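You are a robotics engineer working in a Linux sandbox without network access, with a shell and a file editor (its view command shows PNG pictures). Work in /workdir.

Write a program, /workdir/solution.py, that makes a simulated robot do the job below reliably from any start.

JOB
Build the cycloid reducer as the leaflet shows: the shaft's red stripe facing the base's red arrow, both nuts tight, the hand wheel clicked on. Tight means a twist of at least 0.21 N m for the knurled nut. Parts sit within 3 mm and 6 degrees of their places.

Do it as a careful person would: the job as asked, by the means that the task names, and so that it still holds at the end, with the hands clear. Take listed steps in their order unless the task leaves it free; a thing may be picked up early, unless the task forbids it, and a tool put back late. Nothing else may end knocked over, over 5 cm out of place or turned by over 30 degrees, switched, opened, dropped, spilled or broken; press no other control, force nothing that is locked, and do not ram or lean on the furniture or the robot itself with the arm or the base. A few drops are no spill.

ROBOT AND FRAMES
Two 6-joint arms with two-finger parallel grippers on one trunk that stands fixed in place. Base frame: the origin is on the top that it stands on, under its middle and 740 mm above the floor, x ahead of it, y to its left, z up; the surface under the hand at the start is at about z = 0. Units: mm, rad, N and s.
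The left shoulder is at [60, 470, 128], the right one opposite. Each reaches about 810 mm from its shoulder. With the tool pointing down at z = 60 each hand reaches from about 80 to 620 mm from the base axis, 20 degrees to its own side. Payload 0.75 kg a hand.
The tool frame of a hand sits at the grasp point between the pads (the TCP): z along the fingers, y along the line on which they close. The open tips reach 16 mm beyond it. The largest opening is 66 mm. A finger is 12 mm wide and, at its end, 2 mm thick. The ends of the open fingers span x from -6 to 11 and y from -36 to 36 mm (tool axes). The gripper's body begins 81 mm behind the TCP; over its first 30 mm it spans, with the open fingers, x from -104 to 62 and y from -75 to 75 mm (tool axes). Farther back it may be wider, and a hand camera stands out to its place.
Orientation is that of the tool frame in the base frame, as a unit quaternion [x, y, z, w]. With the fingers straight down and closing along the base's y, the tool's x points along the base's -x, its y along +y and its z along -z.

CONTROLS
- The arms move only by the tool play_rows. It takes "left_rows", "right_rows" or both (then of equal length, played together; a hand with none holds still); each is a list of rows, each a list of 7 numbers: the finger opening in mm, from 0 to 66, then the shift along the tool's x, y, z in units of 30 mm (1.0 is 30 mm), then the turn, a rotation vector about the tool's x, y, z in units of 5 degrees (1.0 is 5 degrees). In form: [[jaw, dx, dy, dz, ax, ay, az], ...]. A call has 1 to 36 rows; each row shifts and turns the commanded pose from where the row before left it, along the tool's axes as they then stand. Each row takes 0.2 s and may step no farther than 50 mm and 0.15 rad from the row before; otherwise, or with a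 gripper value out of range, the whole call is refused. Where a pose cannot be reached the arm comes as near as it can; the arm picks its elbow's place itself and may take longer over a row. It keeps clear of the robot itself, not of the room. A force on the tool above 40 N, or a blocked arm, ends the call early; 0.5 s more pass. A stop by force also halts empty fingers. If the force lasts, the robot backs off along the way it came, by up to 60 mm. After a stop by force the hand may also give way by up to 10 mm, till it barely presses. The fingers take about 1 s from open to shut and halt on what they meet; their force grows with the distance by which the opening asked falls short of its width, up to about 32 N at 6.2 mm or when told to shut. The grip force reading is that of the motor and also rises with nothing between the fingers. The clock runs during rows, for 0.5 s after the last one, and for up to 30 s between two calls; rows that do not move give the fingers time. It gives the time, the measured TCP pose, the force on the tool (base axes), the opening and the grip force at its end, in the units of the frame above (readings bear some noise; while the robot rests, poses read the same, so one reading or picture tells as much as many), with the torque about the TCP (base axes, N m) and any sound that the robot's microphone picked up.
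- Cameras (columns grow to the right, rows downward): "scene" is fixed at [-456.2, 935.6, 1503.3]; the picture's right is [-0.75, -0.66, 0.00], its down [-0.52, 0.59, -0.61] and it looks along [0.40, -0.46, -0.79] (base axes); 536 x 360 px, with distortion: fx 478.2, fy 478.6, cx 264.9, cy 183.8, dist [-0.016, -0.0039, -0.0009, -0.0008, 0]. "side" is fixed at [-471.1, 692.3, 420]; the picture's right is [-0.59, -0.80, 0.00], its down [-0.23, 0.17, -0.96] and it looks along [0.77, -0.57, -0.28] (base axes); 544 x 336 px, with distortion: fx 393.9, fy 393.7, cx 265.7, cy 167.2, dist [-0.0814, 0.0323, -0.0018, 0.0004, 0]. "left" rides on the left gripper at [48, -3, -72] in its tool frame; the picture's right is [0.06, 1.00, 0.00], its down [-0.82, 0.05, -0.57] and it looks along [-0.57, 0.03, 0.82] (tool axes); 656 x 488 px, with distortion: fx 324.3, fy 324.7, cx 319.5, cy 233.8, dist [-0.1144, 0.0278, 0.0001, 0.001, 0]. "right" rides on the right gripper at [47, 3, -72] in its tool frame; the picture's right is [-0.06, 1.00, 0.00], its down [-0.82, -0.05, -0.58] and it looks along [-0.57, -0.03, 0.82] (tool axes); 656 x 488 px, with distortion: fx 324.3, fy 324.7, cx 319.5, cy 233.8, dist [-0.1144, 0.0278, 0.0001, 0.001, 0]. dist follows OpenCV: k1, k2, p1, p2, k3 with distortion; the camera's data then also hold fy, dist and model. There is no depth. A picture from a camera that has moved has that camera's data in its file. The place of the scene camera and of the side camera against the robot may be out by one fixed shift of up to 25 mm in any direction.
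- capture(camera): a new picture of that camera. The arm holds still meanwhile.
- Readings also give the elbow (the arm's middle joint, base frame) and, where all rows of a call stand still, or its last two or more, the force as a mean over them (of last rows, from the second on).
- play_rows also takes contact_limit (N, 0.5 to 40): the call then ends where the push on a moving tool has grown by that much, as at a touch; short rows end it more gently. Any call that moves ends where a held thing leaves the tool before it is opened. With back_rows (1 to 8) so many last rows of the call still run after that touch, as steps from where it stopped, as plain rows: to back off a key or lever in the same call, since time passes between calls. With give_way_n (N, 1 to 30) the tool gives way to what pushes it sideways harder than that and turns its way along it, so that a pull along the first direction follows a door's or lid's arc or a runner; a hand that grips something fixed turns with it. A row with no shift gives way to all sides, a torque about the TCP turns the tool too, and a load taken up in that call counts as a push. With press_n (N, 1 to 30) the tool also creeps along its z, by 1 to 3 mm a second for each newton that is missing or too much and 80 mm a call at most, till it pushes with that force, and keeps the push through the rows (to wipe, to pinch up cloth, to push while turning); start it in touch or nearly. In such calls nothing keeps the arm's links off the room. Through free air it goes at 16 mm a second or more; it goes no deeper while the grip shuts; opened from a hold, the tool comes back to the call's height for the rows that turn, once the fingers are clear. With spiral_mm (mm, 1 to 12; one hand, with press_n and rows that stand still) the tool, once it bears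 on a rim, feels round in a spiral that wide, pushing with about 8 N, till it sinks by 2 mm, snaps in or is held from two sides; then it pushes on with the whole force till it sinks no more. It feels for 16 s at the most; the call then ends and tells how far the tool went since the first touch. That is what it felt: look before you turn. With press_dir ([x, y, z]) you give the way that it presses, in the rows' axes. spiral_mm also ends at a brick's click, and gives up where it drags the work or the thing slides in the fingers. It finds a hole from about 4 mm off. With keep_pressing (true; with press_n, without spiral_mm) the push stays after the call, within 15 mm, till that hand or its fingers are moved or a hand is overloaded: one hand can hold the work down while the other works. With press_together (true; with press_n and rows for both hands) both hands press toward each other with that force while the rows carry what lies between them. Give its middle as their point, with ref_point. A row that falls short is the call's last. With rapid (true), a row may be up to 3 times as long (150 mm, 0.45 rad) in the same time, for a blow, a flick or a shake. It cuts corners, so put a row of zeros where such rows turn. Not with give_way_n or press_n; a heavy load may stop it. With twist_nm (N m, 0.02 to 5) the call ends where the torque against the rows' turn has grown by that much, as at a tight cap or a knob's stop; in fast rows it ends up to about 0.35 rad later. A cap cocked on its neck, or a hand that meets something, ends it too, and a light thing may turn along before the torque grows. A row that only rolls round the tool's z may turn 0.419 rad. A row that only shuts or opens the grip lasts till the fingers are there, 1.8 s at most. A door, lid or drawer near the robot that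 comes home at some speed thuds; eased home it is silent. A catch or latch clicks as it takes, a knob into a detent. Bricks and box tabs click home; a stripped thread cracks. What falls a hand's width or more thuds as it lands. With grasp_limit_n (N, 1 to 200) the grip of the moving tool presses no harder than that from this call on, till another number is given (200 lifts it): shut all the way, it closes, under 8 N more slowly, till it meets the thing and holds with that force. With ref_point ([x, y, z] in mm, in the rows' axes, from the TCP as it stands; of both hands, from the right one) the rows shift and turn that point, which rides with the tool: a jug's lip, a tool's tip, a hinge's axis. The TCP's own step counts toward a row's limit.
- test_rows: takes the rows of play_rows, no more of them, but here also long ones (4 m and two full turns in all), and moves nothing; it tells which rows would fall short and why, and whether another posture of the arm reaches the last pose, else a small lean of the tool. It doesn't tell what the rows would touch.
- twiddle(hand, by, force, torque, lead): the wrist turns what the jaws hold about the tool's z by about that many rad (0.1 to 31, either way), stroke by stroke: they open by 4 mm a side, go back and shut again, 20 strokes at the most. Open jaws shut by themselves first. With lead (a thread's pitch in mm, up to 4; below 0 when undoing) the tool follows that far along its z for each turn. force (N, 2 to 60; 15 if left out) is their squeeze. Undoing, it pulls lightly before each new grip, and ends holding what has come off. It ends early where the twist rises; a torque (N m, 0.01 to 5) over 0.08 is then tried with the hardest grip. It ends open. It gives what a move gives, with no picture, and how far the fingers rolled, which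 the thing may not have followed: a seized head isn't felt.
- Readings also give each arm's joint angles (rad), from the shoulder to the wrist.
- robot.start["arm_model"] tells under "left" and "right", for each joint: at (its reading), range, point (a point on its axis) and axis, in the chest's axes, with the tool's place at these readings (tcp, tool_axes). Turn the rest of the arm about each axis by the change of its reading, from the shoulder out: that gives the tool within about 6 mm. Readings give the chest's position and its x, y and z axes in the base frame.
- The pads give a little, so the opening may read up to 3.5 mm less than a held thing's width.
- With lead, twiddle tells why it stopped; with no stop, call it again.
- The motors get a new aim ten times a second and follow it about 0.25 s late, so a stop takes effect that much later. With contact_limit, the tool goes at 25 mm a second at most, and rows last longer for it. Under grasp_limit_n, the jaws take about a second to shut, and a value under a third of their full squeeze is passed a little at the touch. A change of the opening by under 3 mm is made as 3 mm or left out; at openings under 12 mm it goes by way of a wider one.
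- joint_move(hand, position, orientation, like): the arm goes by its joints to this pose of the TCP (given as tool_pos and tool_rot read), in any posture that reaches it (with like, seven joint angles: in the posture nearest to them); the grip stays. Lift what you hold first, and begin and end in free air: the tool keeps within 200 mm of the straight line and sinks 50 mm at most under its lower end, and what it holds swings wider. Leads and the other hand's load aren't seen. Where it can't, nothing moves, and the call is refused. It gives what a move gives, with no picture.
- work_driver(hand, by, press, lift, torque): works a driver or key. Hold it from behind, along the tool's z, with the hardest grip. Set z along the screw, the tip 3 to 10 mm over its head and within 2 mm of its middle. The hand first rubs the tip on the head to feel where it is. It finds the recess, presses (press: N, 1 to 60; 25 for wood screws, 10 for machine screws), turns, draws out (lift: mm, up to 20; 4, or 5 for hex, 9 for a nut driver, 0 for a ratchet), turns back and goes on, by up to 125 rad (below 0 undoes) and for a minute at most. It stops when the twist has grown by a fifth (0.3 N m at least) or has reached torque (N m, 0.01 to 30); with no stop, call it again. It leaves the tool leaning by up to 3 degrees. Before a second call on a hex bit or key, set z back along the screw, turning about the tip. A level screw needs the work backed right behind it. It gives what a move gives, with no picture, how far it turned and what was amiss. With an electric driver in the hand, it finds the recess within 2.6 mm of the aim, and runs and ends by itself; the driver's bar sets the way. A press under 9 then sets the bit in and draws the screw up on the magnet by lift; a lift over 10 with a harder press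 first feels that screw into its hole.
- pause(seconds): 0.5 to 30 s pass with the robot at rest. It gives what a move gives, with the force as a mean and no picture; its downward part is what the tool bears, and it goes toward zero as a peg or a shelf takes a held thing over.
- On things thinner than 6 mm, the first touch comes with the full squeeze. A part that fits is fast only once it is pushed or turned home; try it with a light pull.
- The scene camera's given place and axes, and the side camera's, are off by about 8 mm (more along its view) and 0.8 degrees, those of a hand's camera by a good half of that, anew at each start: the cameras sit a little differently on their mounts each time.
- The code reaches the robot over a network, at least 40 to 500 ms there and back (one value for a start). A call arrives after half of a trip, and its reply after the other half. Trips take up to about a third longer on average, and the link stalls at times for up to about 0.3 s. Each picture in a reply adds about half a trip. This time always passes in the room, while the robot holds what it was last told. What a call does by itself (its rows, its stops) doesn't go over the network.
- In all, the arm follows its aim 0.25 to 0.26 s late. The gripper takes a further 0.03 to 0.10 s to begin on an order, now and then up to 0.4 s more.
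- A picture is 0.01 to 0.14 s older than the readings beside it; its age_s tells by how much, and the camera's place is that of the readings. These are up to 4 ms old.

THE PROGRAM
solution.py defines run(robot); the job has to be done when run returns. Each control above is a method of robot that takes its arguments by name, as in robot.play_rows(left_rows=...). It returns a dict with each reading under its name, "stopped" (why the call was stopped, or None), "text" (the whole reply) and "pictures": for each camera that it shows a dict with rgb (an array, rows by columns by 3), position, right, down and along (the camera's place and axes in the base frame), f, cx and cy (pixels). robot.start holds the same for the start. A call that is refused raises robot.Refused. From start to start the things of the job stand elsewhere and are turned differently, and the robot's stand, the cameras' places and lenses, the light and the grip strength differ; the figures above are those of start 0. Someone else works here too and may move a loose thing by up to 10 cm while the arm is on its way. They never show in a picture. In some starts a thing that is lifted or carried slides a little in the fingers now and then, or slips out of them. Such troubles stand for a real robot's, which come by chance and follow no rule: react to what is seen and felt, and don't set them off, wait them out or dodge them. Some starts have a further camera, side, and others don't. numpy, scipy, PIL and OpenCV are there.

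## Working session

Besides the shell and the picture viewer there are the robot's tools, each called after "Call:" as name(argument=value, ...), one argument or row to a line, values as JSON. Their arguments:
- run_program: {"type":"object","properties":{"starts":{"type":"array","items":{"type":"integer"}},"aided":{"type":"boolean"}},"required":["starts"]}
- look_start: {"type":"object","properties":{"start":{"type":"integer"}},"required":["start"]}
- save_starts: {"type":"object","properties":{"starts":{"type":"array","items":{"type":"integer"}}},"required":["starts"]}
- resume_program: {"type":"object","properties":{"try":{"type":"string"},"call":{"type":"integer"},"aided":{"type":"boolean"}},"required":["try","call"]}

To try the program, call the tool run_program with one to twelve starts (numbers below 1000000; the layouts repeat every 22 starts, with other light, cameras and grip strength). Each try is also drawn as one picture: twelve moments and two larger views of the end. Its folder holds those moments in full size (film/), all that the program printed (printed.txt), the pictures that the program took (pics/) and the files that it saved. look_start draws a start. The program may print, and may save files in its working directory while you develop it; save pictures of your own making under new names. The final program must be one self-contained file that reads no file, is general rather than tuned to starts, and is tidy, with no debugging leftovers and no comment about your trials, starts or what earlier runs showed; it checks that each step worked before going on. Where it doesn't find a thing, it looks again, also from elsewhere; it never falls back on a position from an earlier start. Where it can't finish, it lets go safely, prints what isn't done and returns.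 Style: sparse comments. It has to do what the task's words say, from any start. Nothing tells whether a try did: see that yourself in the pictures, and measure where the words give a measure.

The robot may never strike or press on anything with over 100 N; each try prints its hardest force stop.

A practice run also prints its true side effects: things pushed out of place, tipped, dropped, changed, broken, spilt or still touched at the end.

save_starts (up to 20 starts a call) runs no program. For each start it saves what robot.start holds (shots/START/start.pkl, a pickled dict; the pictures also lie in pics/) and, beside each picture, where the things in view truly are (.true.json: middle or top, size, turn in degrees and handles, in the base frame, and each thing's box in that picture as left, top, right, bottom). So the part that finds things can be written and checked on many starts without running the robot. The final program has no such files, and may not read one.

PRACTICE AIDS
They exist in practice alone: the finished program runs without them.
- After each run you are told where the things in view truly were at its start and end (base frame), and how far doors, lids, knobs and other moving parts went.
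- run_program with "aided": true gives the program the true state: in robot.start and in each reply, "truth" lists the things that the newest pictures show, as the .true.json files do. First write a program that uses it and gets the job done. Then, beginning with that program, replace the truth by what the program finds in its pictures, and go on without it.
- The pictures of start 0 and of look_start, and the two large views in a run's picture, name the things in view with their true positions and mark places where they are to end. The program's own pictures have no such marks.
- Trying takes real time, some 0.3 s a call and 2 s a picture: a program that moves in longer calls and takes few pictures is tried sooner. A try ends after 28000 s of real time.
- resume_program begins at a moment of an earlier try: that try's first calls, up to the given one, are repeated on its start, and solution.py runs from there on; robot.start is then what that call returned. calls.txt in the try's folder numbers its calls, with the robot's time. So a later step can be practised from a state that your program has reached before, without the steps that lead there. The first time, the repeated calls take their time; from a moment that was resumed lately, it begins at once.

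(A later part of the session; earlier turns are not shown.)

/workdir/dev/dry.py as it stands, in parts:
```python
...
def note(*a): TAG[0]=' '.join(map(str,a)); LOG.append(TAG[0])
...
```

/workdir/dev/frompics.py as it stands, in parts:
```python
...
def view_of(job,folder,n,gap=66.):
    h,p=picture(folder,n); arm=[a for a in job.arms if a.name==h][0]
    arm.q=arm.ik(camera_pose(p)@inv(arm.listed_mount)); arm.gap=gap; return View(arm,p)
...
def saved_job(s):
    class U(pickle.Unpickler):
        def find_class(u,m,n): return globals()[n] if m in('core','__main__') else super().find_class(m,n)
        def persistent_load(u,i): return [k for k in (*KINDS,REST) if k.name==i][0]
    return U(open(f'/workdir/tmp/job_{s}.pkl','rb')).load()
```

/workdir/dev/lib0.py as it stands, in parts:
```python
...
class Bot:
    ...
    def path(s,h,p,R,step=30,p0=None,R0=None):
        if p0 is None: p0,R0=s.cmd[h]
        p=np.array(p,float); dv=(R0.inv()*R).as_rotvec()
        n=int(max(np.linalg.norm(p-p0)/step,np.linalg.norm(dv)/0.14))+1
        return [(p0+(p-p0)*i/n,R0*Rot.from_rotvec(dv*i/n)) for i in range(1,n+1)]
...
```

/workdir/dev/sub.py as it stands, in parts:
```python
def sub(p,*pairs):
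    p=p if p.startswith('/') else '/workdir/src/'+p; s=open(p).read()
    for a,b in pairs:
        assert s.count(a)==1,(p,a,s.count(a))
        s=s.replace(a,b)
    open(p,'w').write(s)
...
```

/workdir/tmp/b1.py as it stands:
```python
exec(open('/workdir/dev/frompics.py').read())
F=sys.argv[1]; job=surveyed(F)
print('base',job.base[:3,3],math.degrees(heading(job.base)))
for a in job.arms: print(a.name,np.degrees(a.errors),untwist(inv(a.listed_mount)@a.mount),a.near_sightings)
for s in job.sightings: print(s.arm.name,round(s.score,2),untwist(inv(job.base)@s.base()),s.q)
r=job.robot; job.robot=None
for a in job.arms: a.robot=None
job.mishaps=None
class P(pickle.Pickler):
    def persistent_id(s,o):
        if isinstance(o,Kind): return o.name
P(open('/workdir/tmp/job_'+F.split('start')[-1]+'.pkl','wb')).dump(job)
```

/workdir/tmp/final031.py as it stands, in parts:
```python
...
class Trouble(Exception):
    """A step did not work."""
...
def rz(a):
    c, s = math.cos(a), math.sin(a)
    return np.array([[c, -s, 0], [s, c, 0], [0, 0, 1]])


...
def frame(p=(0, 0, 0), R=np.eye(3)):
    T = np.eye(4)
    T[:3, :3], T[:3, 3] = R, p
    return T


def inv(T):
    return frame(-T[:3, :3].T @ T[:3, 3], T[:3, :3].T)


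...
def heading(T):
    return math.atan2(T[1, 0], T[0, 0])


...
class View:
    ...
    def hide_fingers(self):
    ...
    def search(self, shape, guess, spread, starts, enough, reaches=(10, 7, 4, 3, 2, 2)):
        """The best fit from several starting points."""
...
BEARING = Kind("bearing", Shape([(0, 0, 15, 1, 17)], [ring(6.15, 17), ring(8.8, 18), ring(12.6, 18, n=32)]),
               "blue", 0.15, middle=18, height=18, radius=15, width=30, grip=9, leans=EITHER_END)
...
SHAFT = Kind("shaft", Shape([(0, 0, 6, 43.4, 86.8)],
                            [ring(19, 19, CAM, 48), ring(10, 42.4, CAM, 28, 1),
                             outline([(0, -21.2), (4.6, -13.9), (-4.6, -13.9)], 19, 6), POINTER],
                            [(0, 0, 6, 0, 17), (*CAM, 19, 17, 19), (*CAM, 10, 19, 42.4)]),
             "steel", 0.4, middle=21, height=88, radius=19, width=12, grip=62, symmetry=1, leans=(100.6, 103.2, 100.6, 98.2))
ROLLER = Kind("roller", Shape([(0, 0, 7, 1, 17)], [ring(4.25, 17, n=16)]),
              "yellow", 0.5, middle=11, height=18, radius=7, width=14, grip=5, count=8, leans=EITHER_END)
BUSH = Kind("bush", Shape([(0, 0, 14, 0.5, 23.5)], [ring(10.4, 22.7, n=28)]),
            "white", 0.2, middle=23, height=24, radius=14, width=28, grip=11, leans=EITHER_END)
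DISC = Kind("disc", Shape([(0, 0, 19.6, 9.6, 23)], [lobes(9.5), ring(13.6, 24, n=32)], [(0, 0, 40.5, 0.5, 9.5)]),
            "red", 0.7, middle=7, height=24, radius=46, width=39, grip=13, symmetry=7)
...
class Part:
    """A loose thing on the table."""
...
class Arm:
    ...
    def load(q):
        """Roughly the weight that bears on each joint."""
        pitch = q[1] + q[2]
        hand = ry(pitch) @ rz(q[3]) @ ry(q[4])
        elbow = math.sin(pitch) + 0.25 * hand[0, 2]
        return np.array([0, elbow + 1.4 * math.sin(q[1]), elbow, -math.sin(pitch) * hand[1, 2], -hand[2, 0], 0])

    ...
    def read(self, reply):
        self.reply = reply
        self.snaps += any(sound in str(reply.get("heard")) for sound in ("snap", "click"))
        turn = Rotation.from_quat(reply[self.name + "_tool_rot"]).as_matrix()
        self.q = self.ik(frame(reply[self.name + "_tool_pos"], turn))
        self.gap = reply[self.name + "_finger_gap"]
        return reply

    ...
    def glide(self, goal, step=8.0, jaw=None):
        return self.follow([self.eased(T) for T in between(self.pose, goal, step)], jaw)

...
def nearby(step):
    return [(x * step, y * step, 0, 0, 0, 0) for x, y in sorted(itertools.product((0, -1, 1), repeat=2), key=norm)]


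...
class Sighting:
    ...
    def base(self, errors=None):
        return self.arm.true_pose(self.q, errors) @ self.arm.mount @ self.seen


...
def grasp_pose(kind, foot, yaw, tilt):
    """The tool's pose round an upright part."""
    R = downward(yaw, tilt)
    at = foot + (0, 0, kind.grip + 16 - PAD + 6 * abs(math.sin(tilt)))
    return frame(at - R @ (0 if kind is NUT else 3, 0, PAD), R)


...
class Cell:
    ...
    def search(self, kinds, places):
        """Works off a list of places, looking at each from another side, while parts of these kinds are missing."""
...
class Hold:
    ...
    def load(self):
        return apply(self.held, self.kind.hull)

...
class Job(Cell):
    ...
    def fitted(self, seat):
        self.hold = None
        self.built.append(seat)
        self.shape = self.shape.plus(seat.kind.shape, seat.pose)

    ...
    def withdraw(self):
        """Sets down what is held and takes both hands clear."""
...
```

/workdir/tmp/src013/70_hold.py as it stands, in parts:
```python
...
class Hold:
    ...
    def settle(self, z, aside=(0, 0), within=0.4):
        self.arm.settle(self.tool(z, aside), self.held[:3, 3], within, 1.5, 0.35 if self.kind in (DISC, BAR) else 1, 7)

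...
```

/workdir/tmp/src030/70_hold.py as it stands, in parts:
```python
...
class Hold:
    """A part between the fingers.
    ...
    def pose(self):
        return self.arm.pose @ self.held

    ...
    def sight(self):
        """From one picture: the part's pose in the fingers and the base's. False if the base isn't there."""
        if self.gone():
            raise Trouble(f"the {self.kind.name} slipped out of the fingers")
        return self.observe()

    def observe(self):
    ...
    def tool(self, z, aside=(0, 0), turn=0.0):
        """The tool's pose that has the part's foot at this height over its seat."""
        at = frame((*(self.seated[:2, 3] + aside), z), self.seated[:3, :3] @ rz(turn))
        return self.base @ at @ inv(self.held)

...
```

View /workdir/tmp/m.png

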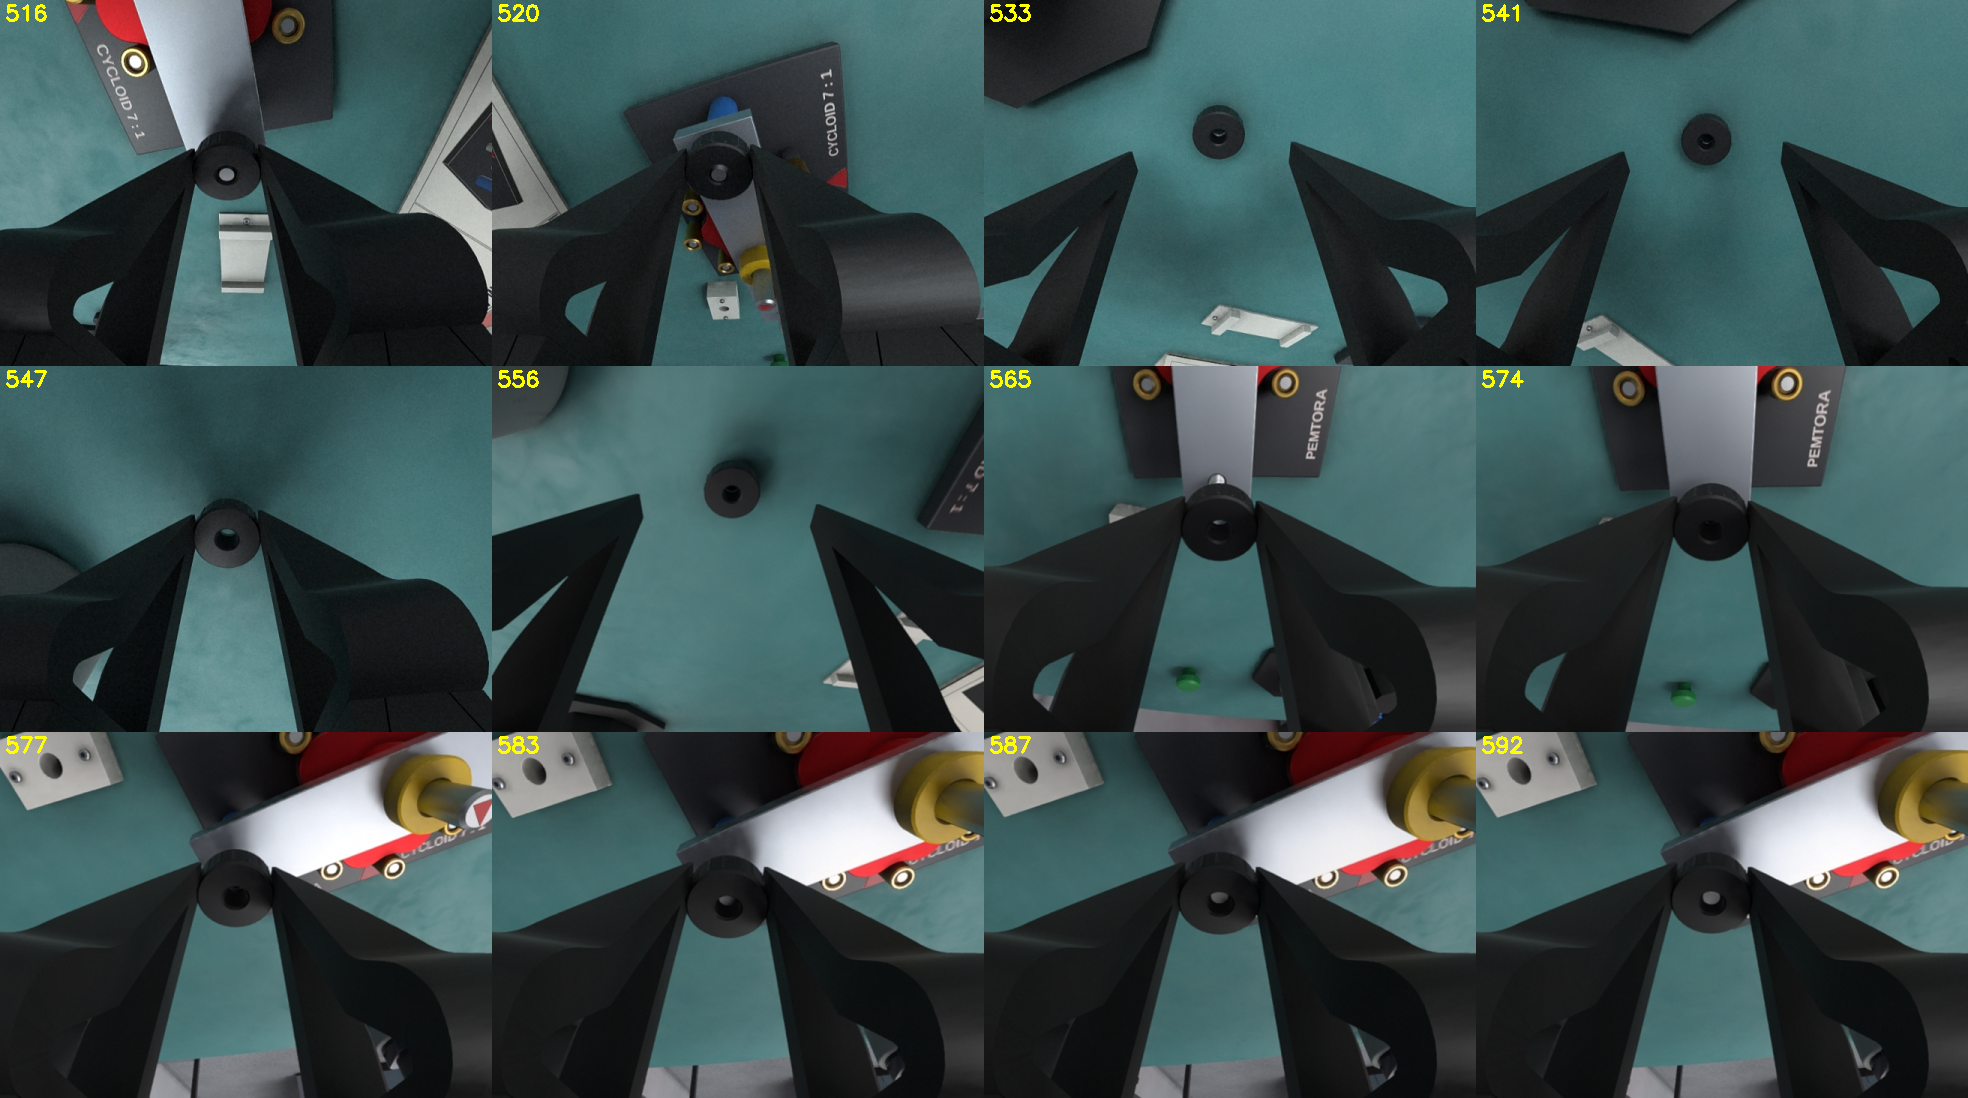

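```bash
cd /workdir; cp -r src tmp/src031; python - <<'E'
exec(open('/workdir/dev/sub.py').read())
import inspect; print(inspect.getsource(sub) if False else '')
E
cat dev/sub.py; cat tmp/driver.py; cat dev/core.py | head -90; sed -n 60,160p src/70_hold.py
```

```text
def sub(p,*pairs):
    p=p if p.startswith('/') else '/workdir/src/'+p; s=open(p).read()
    for a,b in pairs:
        assert s.count(a)==1,(p,a,s.count(a))
        s=s.replace(a,b)
    open(p,'w').write(s)
def src(p): return open('/workdir/src/'+p).read()
def span(p,a,b=None):
    s=src(p); i=s.index(a); return s[i:s.index(b,i)] if b else s[i:]
import os; os.environ['OMP_NUM_THREADS']=os.environ['OPENBLAS_NUM_THREADS']='1'
import sys; sys.path.insert(0,'/workdir/dev')
import core
def run(robot):
    r=core.REC[0]=core.Rec(robot)
    try: core.run(r)
    finally: r.save()
import glob,pickle,sys,time,re
for _f in sorted(glob.glob('/workdir/src/*.py')): exec(compile(open(_f).read(),_f,'exec'))
np.set_printoptions(precision=2,suppress=True,linewidth=200)
sys.path.insert(0,'/workdir/dev')
from mont import mont
class Rec:
    """records calls"""
    def __init__(s,robot): s.robot=robot; s.start=robot.start; s.Refused=robot.Refused; s.log=[]; s.tag=''
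    def __getattr__(s,name):
        def call(**kw):
            r=getattr(s.robot,name)(**kw)
            s.log.append(dict(name=name,kw=kw,r=r,tag=s.tag,wall=time.time())); return r
        return call
    def save(s,**extra): pickle.dump(dict(start=s.start,log=s.log,base=s.base,**extra),open('log.pkl','wb'))
class Still:
    """offline stand-in"""
    class Refused(Exception): pass
    def __init__(s,start): s.start=start
    def capture(s,camera): return s.start
def draw(view,shape,T,k=2,box=None,im=None,col=(0,255,0)):
    if im is None: im=cv2.resize((255*(view.rgb[:,:,::-1]/255.)**0.7).astype(np.uint8),None,fx=k,fy=k,interpolation=cv2.INTER_CUBIC)
    E=shape.edges((inv(T)@view.camera)[:3,3]); uv=view.pixels(apply(T,E[:,:3])); ok=view.shows(uv)
    for p in uv[ok]: cv2.circle(im,tuple(np.round(((p+.5)*k-.5)*8).astype(int)),7,col,-1,cv2.LINE_AA,3)
    if box is not None:
        h,w=view.hidden.shape; c=np.clip(uv[ok].mean(0) if ok.any() else uv.mean(0),box/2,[w-box/2,h-box/2]); x0,y0=((c-box/2)*k).astype(int)
        im=im[y0:y0+int(box*k),x0:x0+int(box*k)]
    return im
def replay(path):
    """arms and views of a recorded run"""
    d=pickle.load(open(path+'/log.pkl','rb')); A={h:Arm(Still(d['start']),h) for h in('left','right')}; V=[]
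    for l in d['log']:
        if l['name']=='capture':
            h=l['kw']['camera']; v=View(A[h],l['r']['pictures'][h]); v.tag=l['tag']; V.append(v)
        elif 'left_tool_pos' in l['r']:
            for a in A.values(): a.read(l['r'])
    return d,A,V
REC=[None]
def note(*a):
    r=REC[0]; t=' '.join(str(round(x,2)) if isinstance(x,float) else str(x) for x in a)
    if r is None: print(t); return
    t=' | '.join(l for l in t.split('\n') if not re.match(r'(left|right)_(tool|joint|elbow|grip|finger)|chest',l))
    r.tag=t; open('notes.txt','a').write(f'[{len(r.log)+r.base}] {t}\n')
class _P(pickle.Pickler):
    def persistent_id(s,o):
        if isinstance(o,Rec): return 'robot'
        if isinstance(o,Kind): return 'k:'+o.name
        if isinstance(o,Lens): return 'l:'+o.hand
def dump_job(job,name=None):
    for a in job.arms:
        a.lens.hand=a.name
        if not hasattr(job,'_l'): pickle.dump(a.lens.__dict__,open(f'lens_{a.name}.pkl','wb'))
    job._l=1; r=job.robot; n=len(r.log)+r.base
    _P(open(f'job{n}.pkl','wb')).dump(job); note('== state',n)
def load_job(folder,n,robot):
    class U(pickle.Unpickler):
        def find_class(s,m,n):
            if n=='Refused': return robot.Refused if robot is not None else Still.Refused
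            return globals()[n] if m in('core','__main__') else super().find_class(m,n)
        def persistent_load(s,i):
            if i=='robot': return robot
            if i[0]=='k': return [k for k in (*KINDS,REST) if k.name==i[2:]][0]
            l=Lens.__new__(Lens); l.__dict__=pickle.load(open(f'{folder}/lens_{i[2:]}.pkl','rb')); return l
    job=U(open(f'{folder}/job{n}.pkl','rb')).load(); del job._l
    if robot is not None: robot.base=n
    return job
Rec.base=0
def rectify(view,T,z,half=25,k=8):
    """picture laid on the plane z of frame T; x right, y up"""
    g=(np.arange(2*half*k)+.5)/k-half
    X=np.dstack([*np.meshgrid(g,-g),np.full((len(g),)*2,z)]).reshape(-1,3)
    uv=view.pixels(apply(T,X)).reshape(len(g),len(g),2).astype(np.float32)
    im=cv2.remap((255*(view.rgb[:,:,::-1]/255.)**0.7).astype(np.uint8),uv,None,cv2.INTER_CUBIC)
    for t in range(-half,half+1,5):
        for s in range(-half,half+1,5): cv2.circle(im,(int((t+half)*k),int((s+half)*k)),2 if t==0 or s==0 else 1,(0,255,255),-1)
    return im
def refine(make,p0,items,spread=(2,2,2,2,2,4),rounds=5,reach=3,sig=1.5):
    """items: (view,pose[,spread]); jointly fits shape numbers and poses"""
    p=np.array(p0,float); poses=[i[1] for i in items]; P0=list(poses); xs=[np.zeros(6) for i in items]
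    sp=[np.array(i[2] if len(i)>2 else spread,float)+1e-4 for i in items]
    for r in range(rounds):
        rows=[];rhs=[];n=len(p); sc=[]
        for k,(view,*_) in enumerate(items):
            T=inv(view.camera)@P0[k]@twist(xs[k]); eye=inv(T)[:3,3]
            def alle(pp):
                s=make(pp); return s,np.vstack([s.fixed,*(flanks(so,eye) for so in s.turned)])
            s,E=alle(p); vis=unhidden(E[:,:3],eye,s.solids)
            X=apply(T,E[:,:3]); vis&=view.shows(view.lens.project(X))&(X[:,2]>20)
            f=view.match(E[vis],T,reach)
            if f is None: continue
            X,uv,out,w=f
        if self.gone():
            raise Trouble(f"the {self.kind.name} slipped out of the fingers")
        return self.observe()

    def observe(self):
        view = self.cell.look(self.arm)
        self.sight_part(view)
        fit = view.search(self.cell.shape, self.base, (3, 3, 1, 0.5, 0.5, 1), nearby(4), 0.55, (8, 5, 3, 2, 2))
        note("  base", fit.x, round(fit.score, 2), fit.count)
        if fit.score > 0.35:
            self.base = fit.pose
        note("  foot", self.foot(), self.arm.reply[self.arm.name + "_force"])
        return fit.score > 0.35

    def tool(self, z, aside=(0, 0), turn=0.0):
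        """The tool's pose that has the part's foot at this height over its seat."""
        at = frame((*(self.seated[:2, 3] + aside), z), self.seated[:3, :3] @ rz(turn))
        return self.base @ at @ inv(self.held)

    def foot(self):
        return (inv(self.base) @ self.pose)[:3, 3] - (*self.seated[:2, 3], 0)

    def height(self):
        """Of the part's foot over the base; the bar goes by its higher end."""
        feet = [(*at, 0) for at in STUDS] if self.kind is BAR else [(0, 0, 0)]
        return apply(inv(self.base) @ self.pose, feet)[:, 2].max()

    def hover(self, gate, aside=(0, 0), within=0.55):
        """Comes to rest a little above a gate, right over it."""
        arm, point, goal = self.arm, self.held[:3, 3], self.tool(gate, aside)
        above = HOVER + 2 * (self.kind is BAR)
        arm.glide(arm.true_pose(arm.swung(arm.joints(goal), point, apply(goal, point)[2] + above)), 6)
        arm.settle(goal, point, within, above, 3, 0.3 if self.kind in (DISC, BAR) else 1, 8)

    def back_out(self, to):
        """Rights the part, so that it does not jam, and lifts it to this height."""
        for z in (self.height(), max(to, self.height())):
            self.arm.glide(levelled(self.pose, self.base[2, 3] + z) @ inv(self.held), 4)

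    def line_up(self, seat):
        """Brings the part to just over its first gate."""
        arm, cell = self.arm, self.cell
        for _ in range(3):
            self.base, rise = cell.base, seat.top + 8 - seat.z
            turn, cost = self.best_turn(self.base @ seat.pose, rise, self.kind.symmetry)
            if cost >= NEVER and self.kind is SHAFT:
                turn, cost = self.best_turn(self.base @ seat.pose, rise, 0)
            if cost >= NEVER:
                raise Trouble(f"the {self.kind.name} can't be put in as it is held")
            self.seat, self.seated = seat, seat.pose @ frame(R=rz(turn))
            on_axis = -seat.pose[:2, 3] * (seat.top > seat.gates[0])
            cell.travel(arm, self.tool(seat.top + 14, on_axis), load=self.load)
            if self.sight():
                break
            cell.find_base_again(arm, self.load)
        else:
            raise Trouble("the base can't be seen from over its seat")
        if norm(untwist(inv(cell.base) @ self.base)[[0, 1, 5]]) > 3:
            cell.base = levelled(self.base)
        if seat.top > seat.gates[0]:
            self.hover(seat.top, on_axis, 1.5)
            arm.glide(self.tool(seat.gates[0] + 11, on_axis))
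            self.sight()
        note("  lined up", self.foot(), "cost", round(cost, 1))

    def lower(self, gate, floor):
        """Takes the part down through a gate, till the picture shows it past."""
        for attempt in range(6):
            self.hover(gate)
            self.arm.dip(self.held[:3, 3], self.base[2, 3] + max(gate - 7, floor - 3))
            self.sight()
            if self.foot()[2] > gate - 3.2 and attempt in ((2, 4) if self.kind is BAR else (0, 2, 4)):
                note("  BLOCKED at", gate)
                self.arm.press(4, spiral_mm=4)
                note("  spiral", self.arm.reply["text"][-300:])
                self.sight()
            note("  height", self.height())
            if self.height() < gate - 3.2:
                return
            note("  STILL BLOCKED at", gate)
            self.back_out(gate + HOVER)
            self.sight()
        raise Trouble(f"the {self.kind.name} won't go in")

    def release(self, by=7):
        above_tips = apply(self.pose, self.kind.hull)[:, 2].max() - apply(self.arm.pose, (0, 0, 16))[2]
        self.arm.release(min(OPEN, self.span + by), above_tips + 12)

    def put_in(self, seat):
        for push in (2.5, 6):
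            if self.foot()[2] > seat.z + 1.2:
                self.arm.glide(self.tool(seat.z - push), 4)
                self.sight()
        if self.foot()[2] > seat.z + 3:
            note("  HIGH")
            self.arm.press(8, spiral_mm=2)
            self.sight()
        if self.foot()[2] > seat.z + 3.5:
            raise Trouble(f"the {self.kind.name} sticks above its seat")
        self.release()
        return True
```

```bash
cd /workdir; grep -n "self.tool(\|hold.tool(" src/* | cut -c1-170; python - <<'E'
exec(open('/workdir/dev/sub.py').read())
sub('70_hold.py',
('''    def tool(self, z, aside=(0, 0), turn=0.0):''','''    def tool(self, z, aside=(0, 0)):'''),
('''        at = frame((*(self.seated[:2, 3] + aside), z), self.seated[:3, :3] @ rz(turn))
        return self.base @ at @ inv(self.held)
''','''        return self.base @ frame((*(self.seated[:2, 3] + aside), z), self.seated[:3, :3]) @ inv(self.held)
'''),
('''    def put_in(self, seat):
''','''    def square_up(self, seat):
        """Turns the disc to the middle of the play that it has between the rollers."""
        for allowed in (2, 2, 3, 4.5):
            note("  disc turn", math.degrees(heading(inv(self.base @ self.seated) @ self.pose)))
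            if abs(heading(inv(self.base @ self.seated) @ self.pose)) < math.radians(allowed):
                return
            self.arm.glide(self.tool(seat.z), 4)
            self.arm.settle(self.tool(seat.z), self.held[:3, 3], 2, height=3, yaw=0.7, tries=2)
            self.sight()
        raise Trouble("the disc sits askew between the rollers")

    def put_in(self, seat):
'''),
('''            raise Trouble(f"the {self.kind.name} sticks above its seat")
''','''            raise Trouble(f"the {self.kind.name} sticks above its seat")
        if self.kind is DISC:
            self.square_up(seat)
'''))
E
python tmp/b1.py runs/031_start200 | tail -18 | cut -c1-150
cat > tmp/b7.py <<'E'
exec(open('/workdir/dev/frompics.py').read())
F='runs/031_start200'; job=saved_job(200); S=job.steps
for st in S[:4]:
    for s in st: job.fitted(s)
job.loose=[p for p in job.loose if p.kind not in (BEARING,SHAFT,ROLLER,BUSH,DISC)]
v=view_of(job,F,299,37.).hide_fingers(); arm=v.arm
g=inv(grasp_pose(DISC,np.zeros(3),0,0))
fits=[v.search(DISC.shape,v.tool@g@frame(R=rz(math.radians(a))),(3,3,3,5,5,6),nearby(2)[:5],0.9) for a in range(0,52,6)]
f=max(fits,key=lambda f:f.score); print(f.score)
held=inv(v.tool)@f.pose
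class A: pass
hold=Hold(job,arm,Part(DISC,f.pose),held); seat=S[4][0]; hold.seat=seat
k=round(heading(inv(job.base@seat.pose)@f.pose)/(2*math.pi/7)); hold.seated=seat.pose@frame(R=rz(k*2*math.pi/7))
for n in (299,304,307):
    v=view_of(job,F,n,37.); arm.look=lambda: v; hold.observe()
    print(n,math.degrees(heading(inv(hold.base@hold.seated)@hold.pose)))
    if n==304: pickle.dump((hold.held,hold.base,hold.seated),open('tmp/hold200.pkl','wb'))
E
python tmp/b7.py
```

```text
src/70_hold.py:89:        arm, point, goal = self.arm, self.held[:3, 3], self.tool(gate, aside)
src/70_hold.py:111:            cell.travel(arm, self.tool(seat.top + 14, on_axis), load=self.load)
src/70_hold.py:121:            arm.glide(self.tool(seat.gates[0] + 11, on_axis))
src/70_hold.py:151:                self.arm.glide(self.tool(seat.z - push), 4)
src/70_hold.py:199:        arm.glide(self.tool(heights[0] - 2))
src/70_hold.py:230:        arm.glide(self.tool(self.foot()[2]))
src/70_hold.py:232:            if arm.snaps == snaps and self.tool(seat.z)[2, 3] - arm.pose[2, 3] < 5:
src/70_hold.py:257:        self.cell.travel(self.arm, self.tool(max(self.foot()[2], self.seat.top) + 30), OPEN)
found disc [266.05 335.57] 0.89 lean 0.0
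found roller [183.49 165.74] 0.88 lean 0.0
found bush [88.48 66.09] 0.86 lean 0.0
found shaft [422.4  155.44] 0.71 lean 0.0
found bearing [  53.29 -116.66] 0.71 lean 0.0
base [294.56 -15.9    0.  ] -79.84977298665986
left [-0.91 -0.12  0.35  1.43 -0.88 -2.09 -0.05  0.08 -0.01 -0.28] [ 2.77  4.47  1.5  -0.21  0.7   0.18] 2
right [-0.08  0.06  0.07 -0.36  1.08 -3.   -0.1   0.04  0.36  0.02] [-0.89 -0.45 -2.92  0.12  0.16  0.41] 2
left 0.86 [ 0.53 -0.4  -0.9  -0.32 -0.19  0.04] [-1.12  0.58  0.72  0.23  2.13  0.54]
left 0.84 [ 1.19  0.37 -1.13  0.18 -0.22 -0.06] [-1.23 -0.01  1.47  0.15  2.    0.58]
left 0.85 [-0.52  0.34  0.41  0.21 -0.04  0.06] [-0.7   0.44  0.94  0.28  2.09  0.84]
left 0.86 [ 0.38 -0.04  0.04 -0.01 -0.07 -0.04] [-1.11  0.59  1.02 -0.03  1.54  0.03]
left 0.93 [-0.4   0.09  0.04 -0.14  0.1  -0.02] [-1.18  0.84  0.6  -0.02  1.71 -1.24]
right 0.97 [-0.15  0.06 -0.69  0.36  0.19  0.05] [ 1.12  0.57  0.72 -0.23  2.13 -0.54]
right 0.92 [ 0.34 -0.15  0.36  0.18 -0.02 -0.04] [ 1.23 -0.01  1.47 -0.18  1.95 -0.52]
right 0.92 [ 0.55  0.28  0.68  0.23 -0.04  0.03] [ 0.71  0.43  0.95 -0.31  2.06 -0.75]
right 0.93 [-0.32 -0.2   0.11 -0.01 -0.1  -0.03] [1.1  0.48 1.19 0.   1.45 0.06]
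right 0.94 [ 0.21  0.23 -0.04 -0.09 -0.04 -0.03] [1.17 0.71 0.83 0.01 1.58 1.33]
0.6242038216560509
  held [ 0.02  0.01  0.02 -0.03  0.06 -0.06] 0.61 155
  base [ 0.3  -0.03  0.44  0.14 -0.02 -0.34] 0.52 269
  foot [-1.63 -0.25 51.76] [0.1, 0.9, -0.5]
299 -0.22896942997544006
  held [-0.29 -0.08  1.07  0.38  2.32 -0.58] 0.46 152
  base [-0.22  0.27  0.18  0.36  0.02  0.19] 0.51 327
  foot [-1.72 -0.19 47.05] [0.1, 0.9, -0.5]
304 -0.36010169414643217
  held [ 0.63 -0.03  0.74  0.2  -0.92 -5.04] 0.58 153
  base [-0.25 -0.4   0.75 -0.29  0.17  0.12] 0.64 371
  foot [ 0.98  1.57 34.64] [0.1, 0.9, -0.5]
307 -6.507650261903058
```

```bash
cd /workdir; cat > solution.py <<'E'
import os; os.environ['OMP_NUM_THREADS']=os.environ['OPENBLAS_NUM_THREADS']='1'
import sys; sys.path.insert(0,'/workdir/dev')
G={}
exec(open('/workdir/dev/frompics.py').read(),G)
exec('''
def go(robot):
    job=saved_job(200); job.robot=robot; job.mishaps=(Trouble,robot.Refused,ValueError); S=job.steps
    for a in job.arms:
        a.robot=robot; a.read(robot.start); a.aim,a.lost,a.jaw=a.q.copy(),True,66.
    for st in S[:4]:
        for s in st: job.fitted(s)
    job.loose=[p for p in job.loose if p.kind not in (BEARING,SHAFT,ROLLER,BUSH,DISC)]
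    arm=job.arms[0]; arm.jaw=0
    held,base,seated=pickle.load(open('/workdir/tmp/hold200.pkl','rb'))
    hold=Hold(job,arm,Part(DISC,base),held); hold.seat,hold.base,hold.seated=S[4][0],base,seated
    hold.sight(); hold.put_in(S[4][0]); job.withdraw()
''',G)
def run(robot): G['go'](robot)
E
```

```text
(no output)
```

Call:
resume_program(
  try="031_start200",
  call=265,
)

```text
start 200: the program ran to its end; ended at 721 s after 7 calls; force stops 0; side effects: none; picture: runs/033_start200/film.png
truly, at the start (base frame, mm): reducer base middle [292.0, -16.0, 44.0], turned -80.0 degrees; ball bearing middle [57.0, -116.0, 9.0], turned 142.0 degrees; cam shaft middle [422.0, 157.0, 44.0], turned -94.0 degrees; brass roller middle [147.0, 112.0, 9.0], turned 55.0 degrees; brass roller middle [331.0, -509.0, 9.0], turned 89.0 degrees; brass roller middle [425.0, -106.0, 9.0], turned 46.0 degrees; brass roller middle [21.0, -312.0, 9.0], turned -33.0 degrees; brass roller middle [186.0, 167.0, 9.0], turned 68.0 degrees; brass roller middle [166.0, -81.0, 9.0], turned -162.0 degrees; brass roller middle [117.0, -212.0, 9.0], turned -115.0 degrees; brass roller middle [434.0, -266.0, 9.0], turned 133.0 degrees; cam bush middle [91.0, 66.0, 12.0], turned 124.0 degrees; lobed disc middle [268.0, 337.0, 12.0], turned -100.0 degrees; spacer tube middle [135.0, -136.0, 24.0], turned 104.0 degrees; spacer tube middle [486.0, 373.0, 24.0], turned 127.0 degrees; bridge bar middle [335.0, -260.0, 17.0], turned -91.0 degrees
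truly, at the end (base frame, mm): reducer base middle [292.0, -16.0, 44.0], turned -80.0 degrees; ball bearing middle [298.0, -15.0, 23.0], turned 122.0 degrees; cam shaft middle [295.0, -15.0, 60.0], turned -82.0 degrees; brass roller middle [289.0, 35.0, 41.0], turned 64.0 degrees; brass roller middle [307.0, -64.0, 41.0], turned 164.0 degrees; brass roller middle [248.0, -23.0, 41.0], turned 47.0 degrees; brass roller middle [270.0, -56.0, 41.0], turned -72.0 degrees; brass roller middle [326.0, 27.0, 41.0], turned 41.0 degrees; brass roller middle [256.0, 14.0, 41.0], turned -134.0 degrees; brass roller middle [339.0, -43.0, 41.0], turned -175.0 degrees; brass roller middle [347.0, -5.0, 41.0], turned -112.0 degrees; cam bush middle [295.0, -15.0, 47.0], turned 99.0 degrees; lobed disc middle [296.0, -15.0, 47.0], turned -132.0 degrees; spacer tube middle [135.0, -136.0, 24.0], turned 104.0 degrees; spacer tube middle [486.0, 373.0, 24.0], turned 127.0 degrees; bridge bar middle [335.0, -260.0, 17.0], turned -91.0 degrees
  held [ 0.77 -0.23  0.88  0.39 -0.51 -4.67] 0.55 162
  base [-0.65  0.04  1.03 -0.65  0.19  0.16] 0.64 382
  foot [ 1.09  1.48 34.71] [-3.5, -3.1, 16.0]
  disc turn -6.09
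    settle [0.24 0.36] -0.27 [-0.11 -0.    0.1 ]
  held [-0.28  0.05 -0.24  0.2  -0.9  -0.55] 0.6 163
  base [ 0.36  0.1  -0.14  0.37 -0.36 -0.07] 0.65 380
  foot [-0.55  0.51 34.65] [6.6, -12.5, 3.0]
  disc turn -0.38
```

```bash
cd /workdir; python dev/build.py solution.py; cp solution.py tmp/final034.py; diff tmp/final031.py solution.py; timeout 500 python dev/dry.py 3 | tail -3
```

```text
unused local edges eye
2063 lines; longest 136 over 130: 6
1577c1577
<     def tool(self, z, aside=(0, 0), turn=0.0):
---
>     def tool(self, z, aside=(0, 0)):
1579,1580c1579
<         at = frame((*(self.seated[:2, 3] + aside), z), self.seated[:3, :3] @ rz(turn))
<         return self.base @ at @ inv(self.held)
---
>         return self.base @ frame((*(self.seated[:2, 3] + aside), z), self.seated[:3, :3]) @ inv(self.held)
1645a1645,1654
>     def square_up(self, seat):
>         """Turns the disc to the middle of the play that it has between the rollers."""
>         for allowed in (2, 2, 3, 4.5):
>             if abs(heading(inv(self.base @ self.seated) @ self.pose)) < math.radians(allowed):
>                 return
>             self.arm.glide(self.tool(seat.z), 4)
>             self.arm.settle(self.tool(seat.z), self.held[:3, 3], 2, height=3, yaw=0.7, tries=2)
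>             self.sight()
>         raise Trouble("the disc sits askew between the rollers")
> 
1655a1665,1666
>         if self.kind is DISC:
>             self.square_up(seat)
A nut is tightened to 0.36 N m.
A nut is tightened to 0.36 N m.
3 ok calls 436 pics 105 sim 864 cpu 41 relays 1 tilted 6 worst 21.835243705234344 []
```

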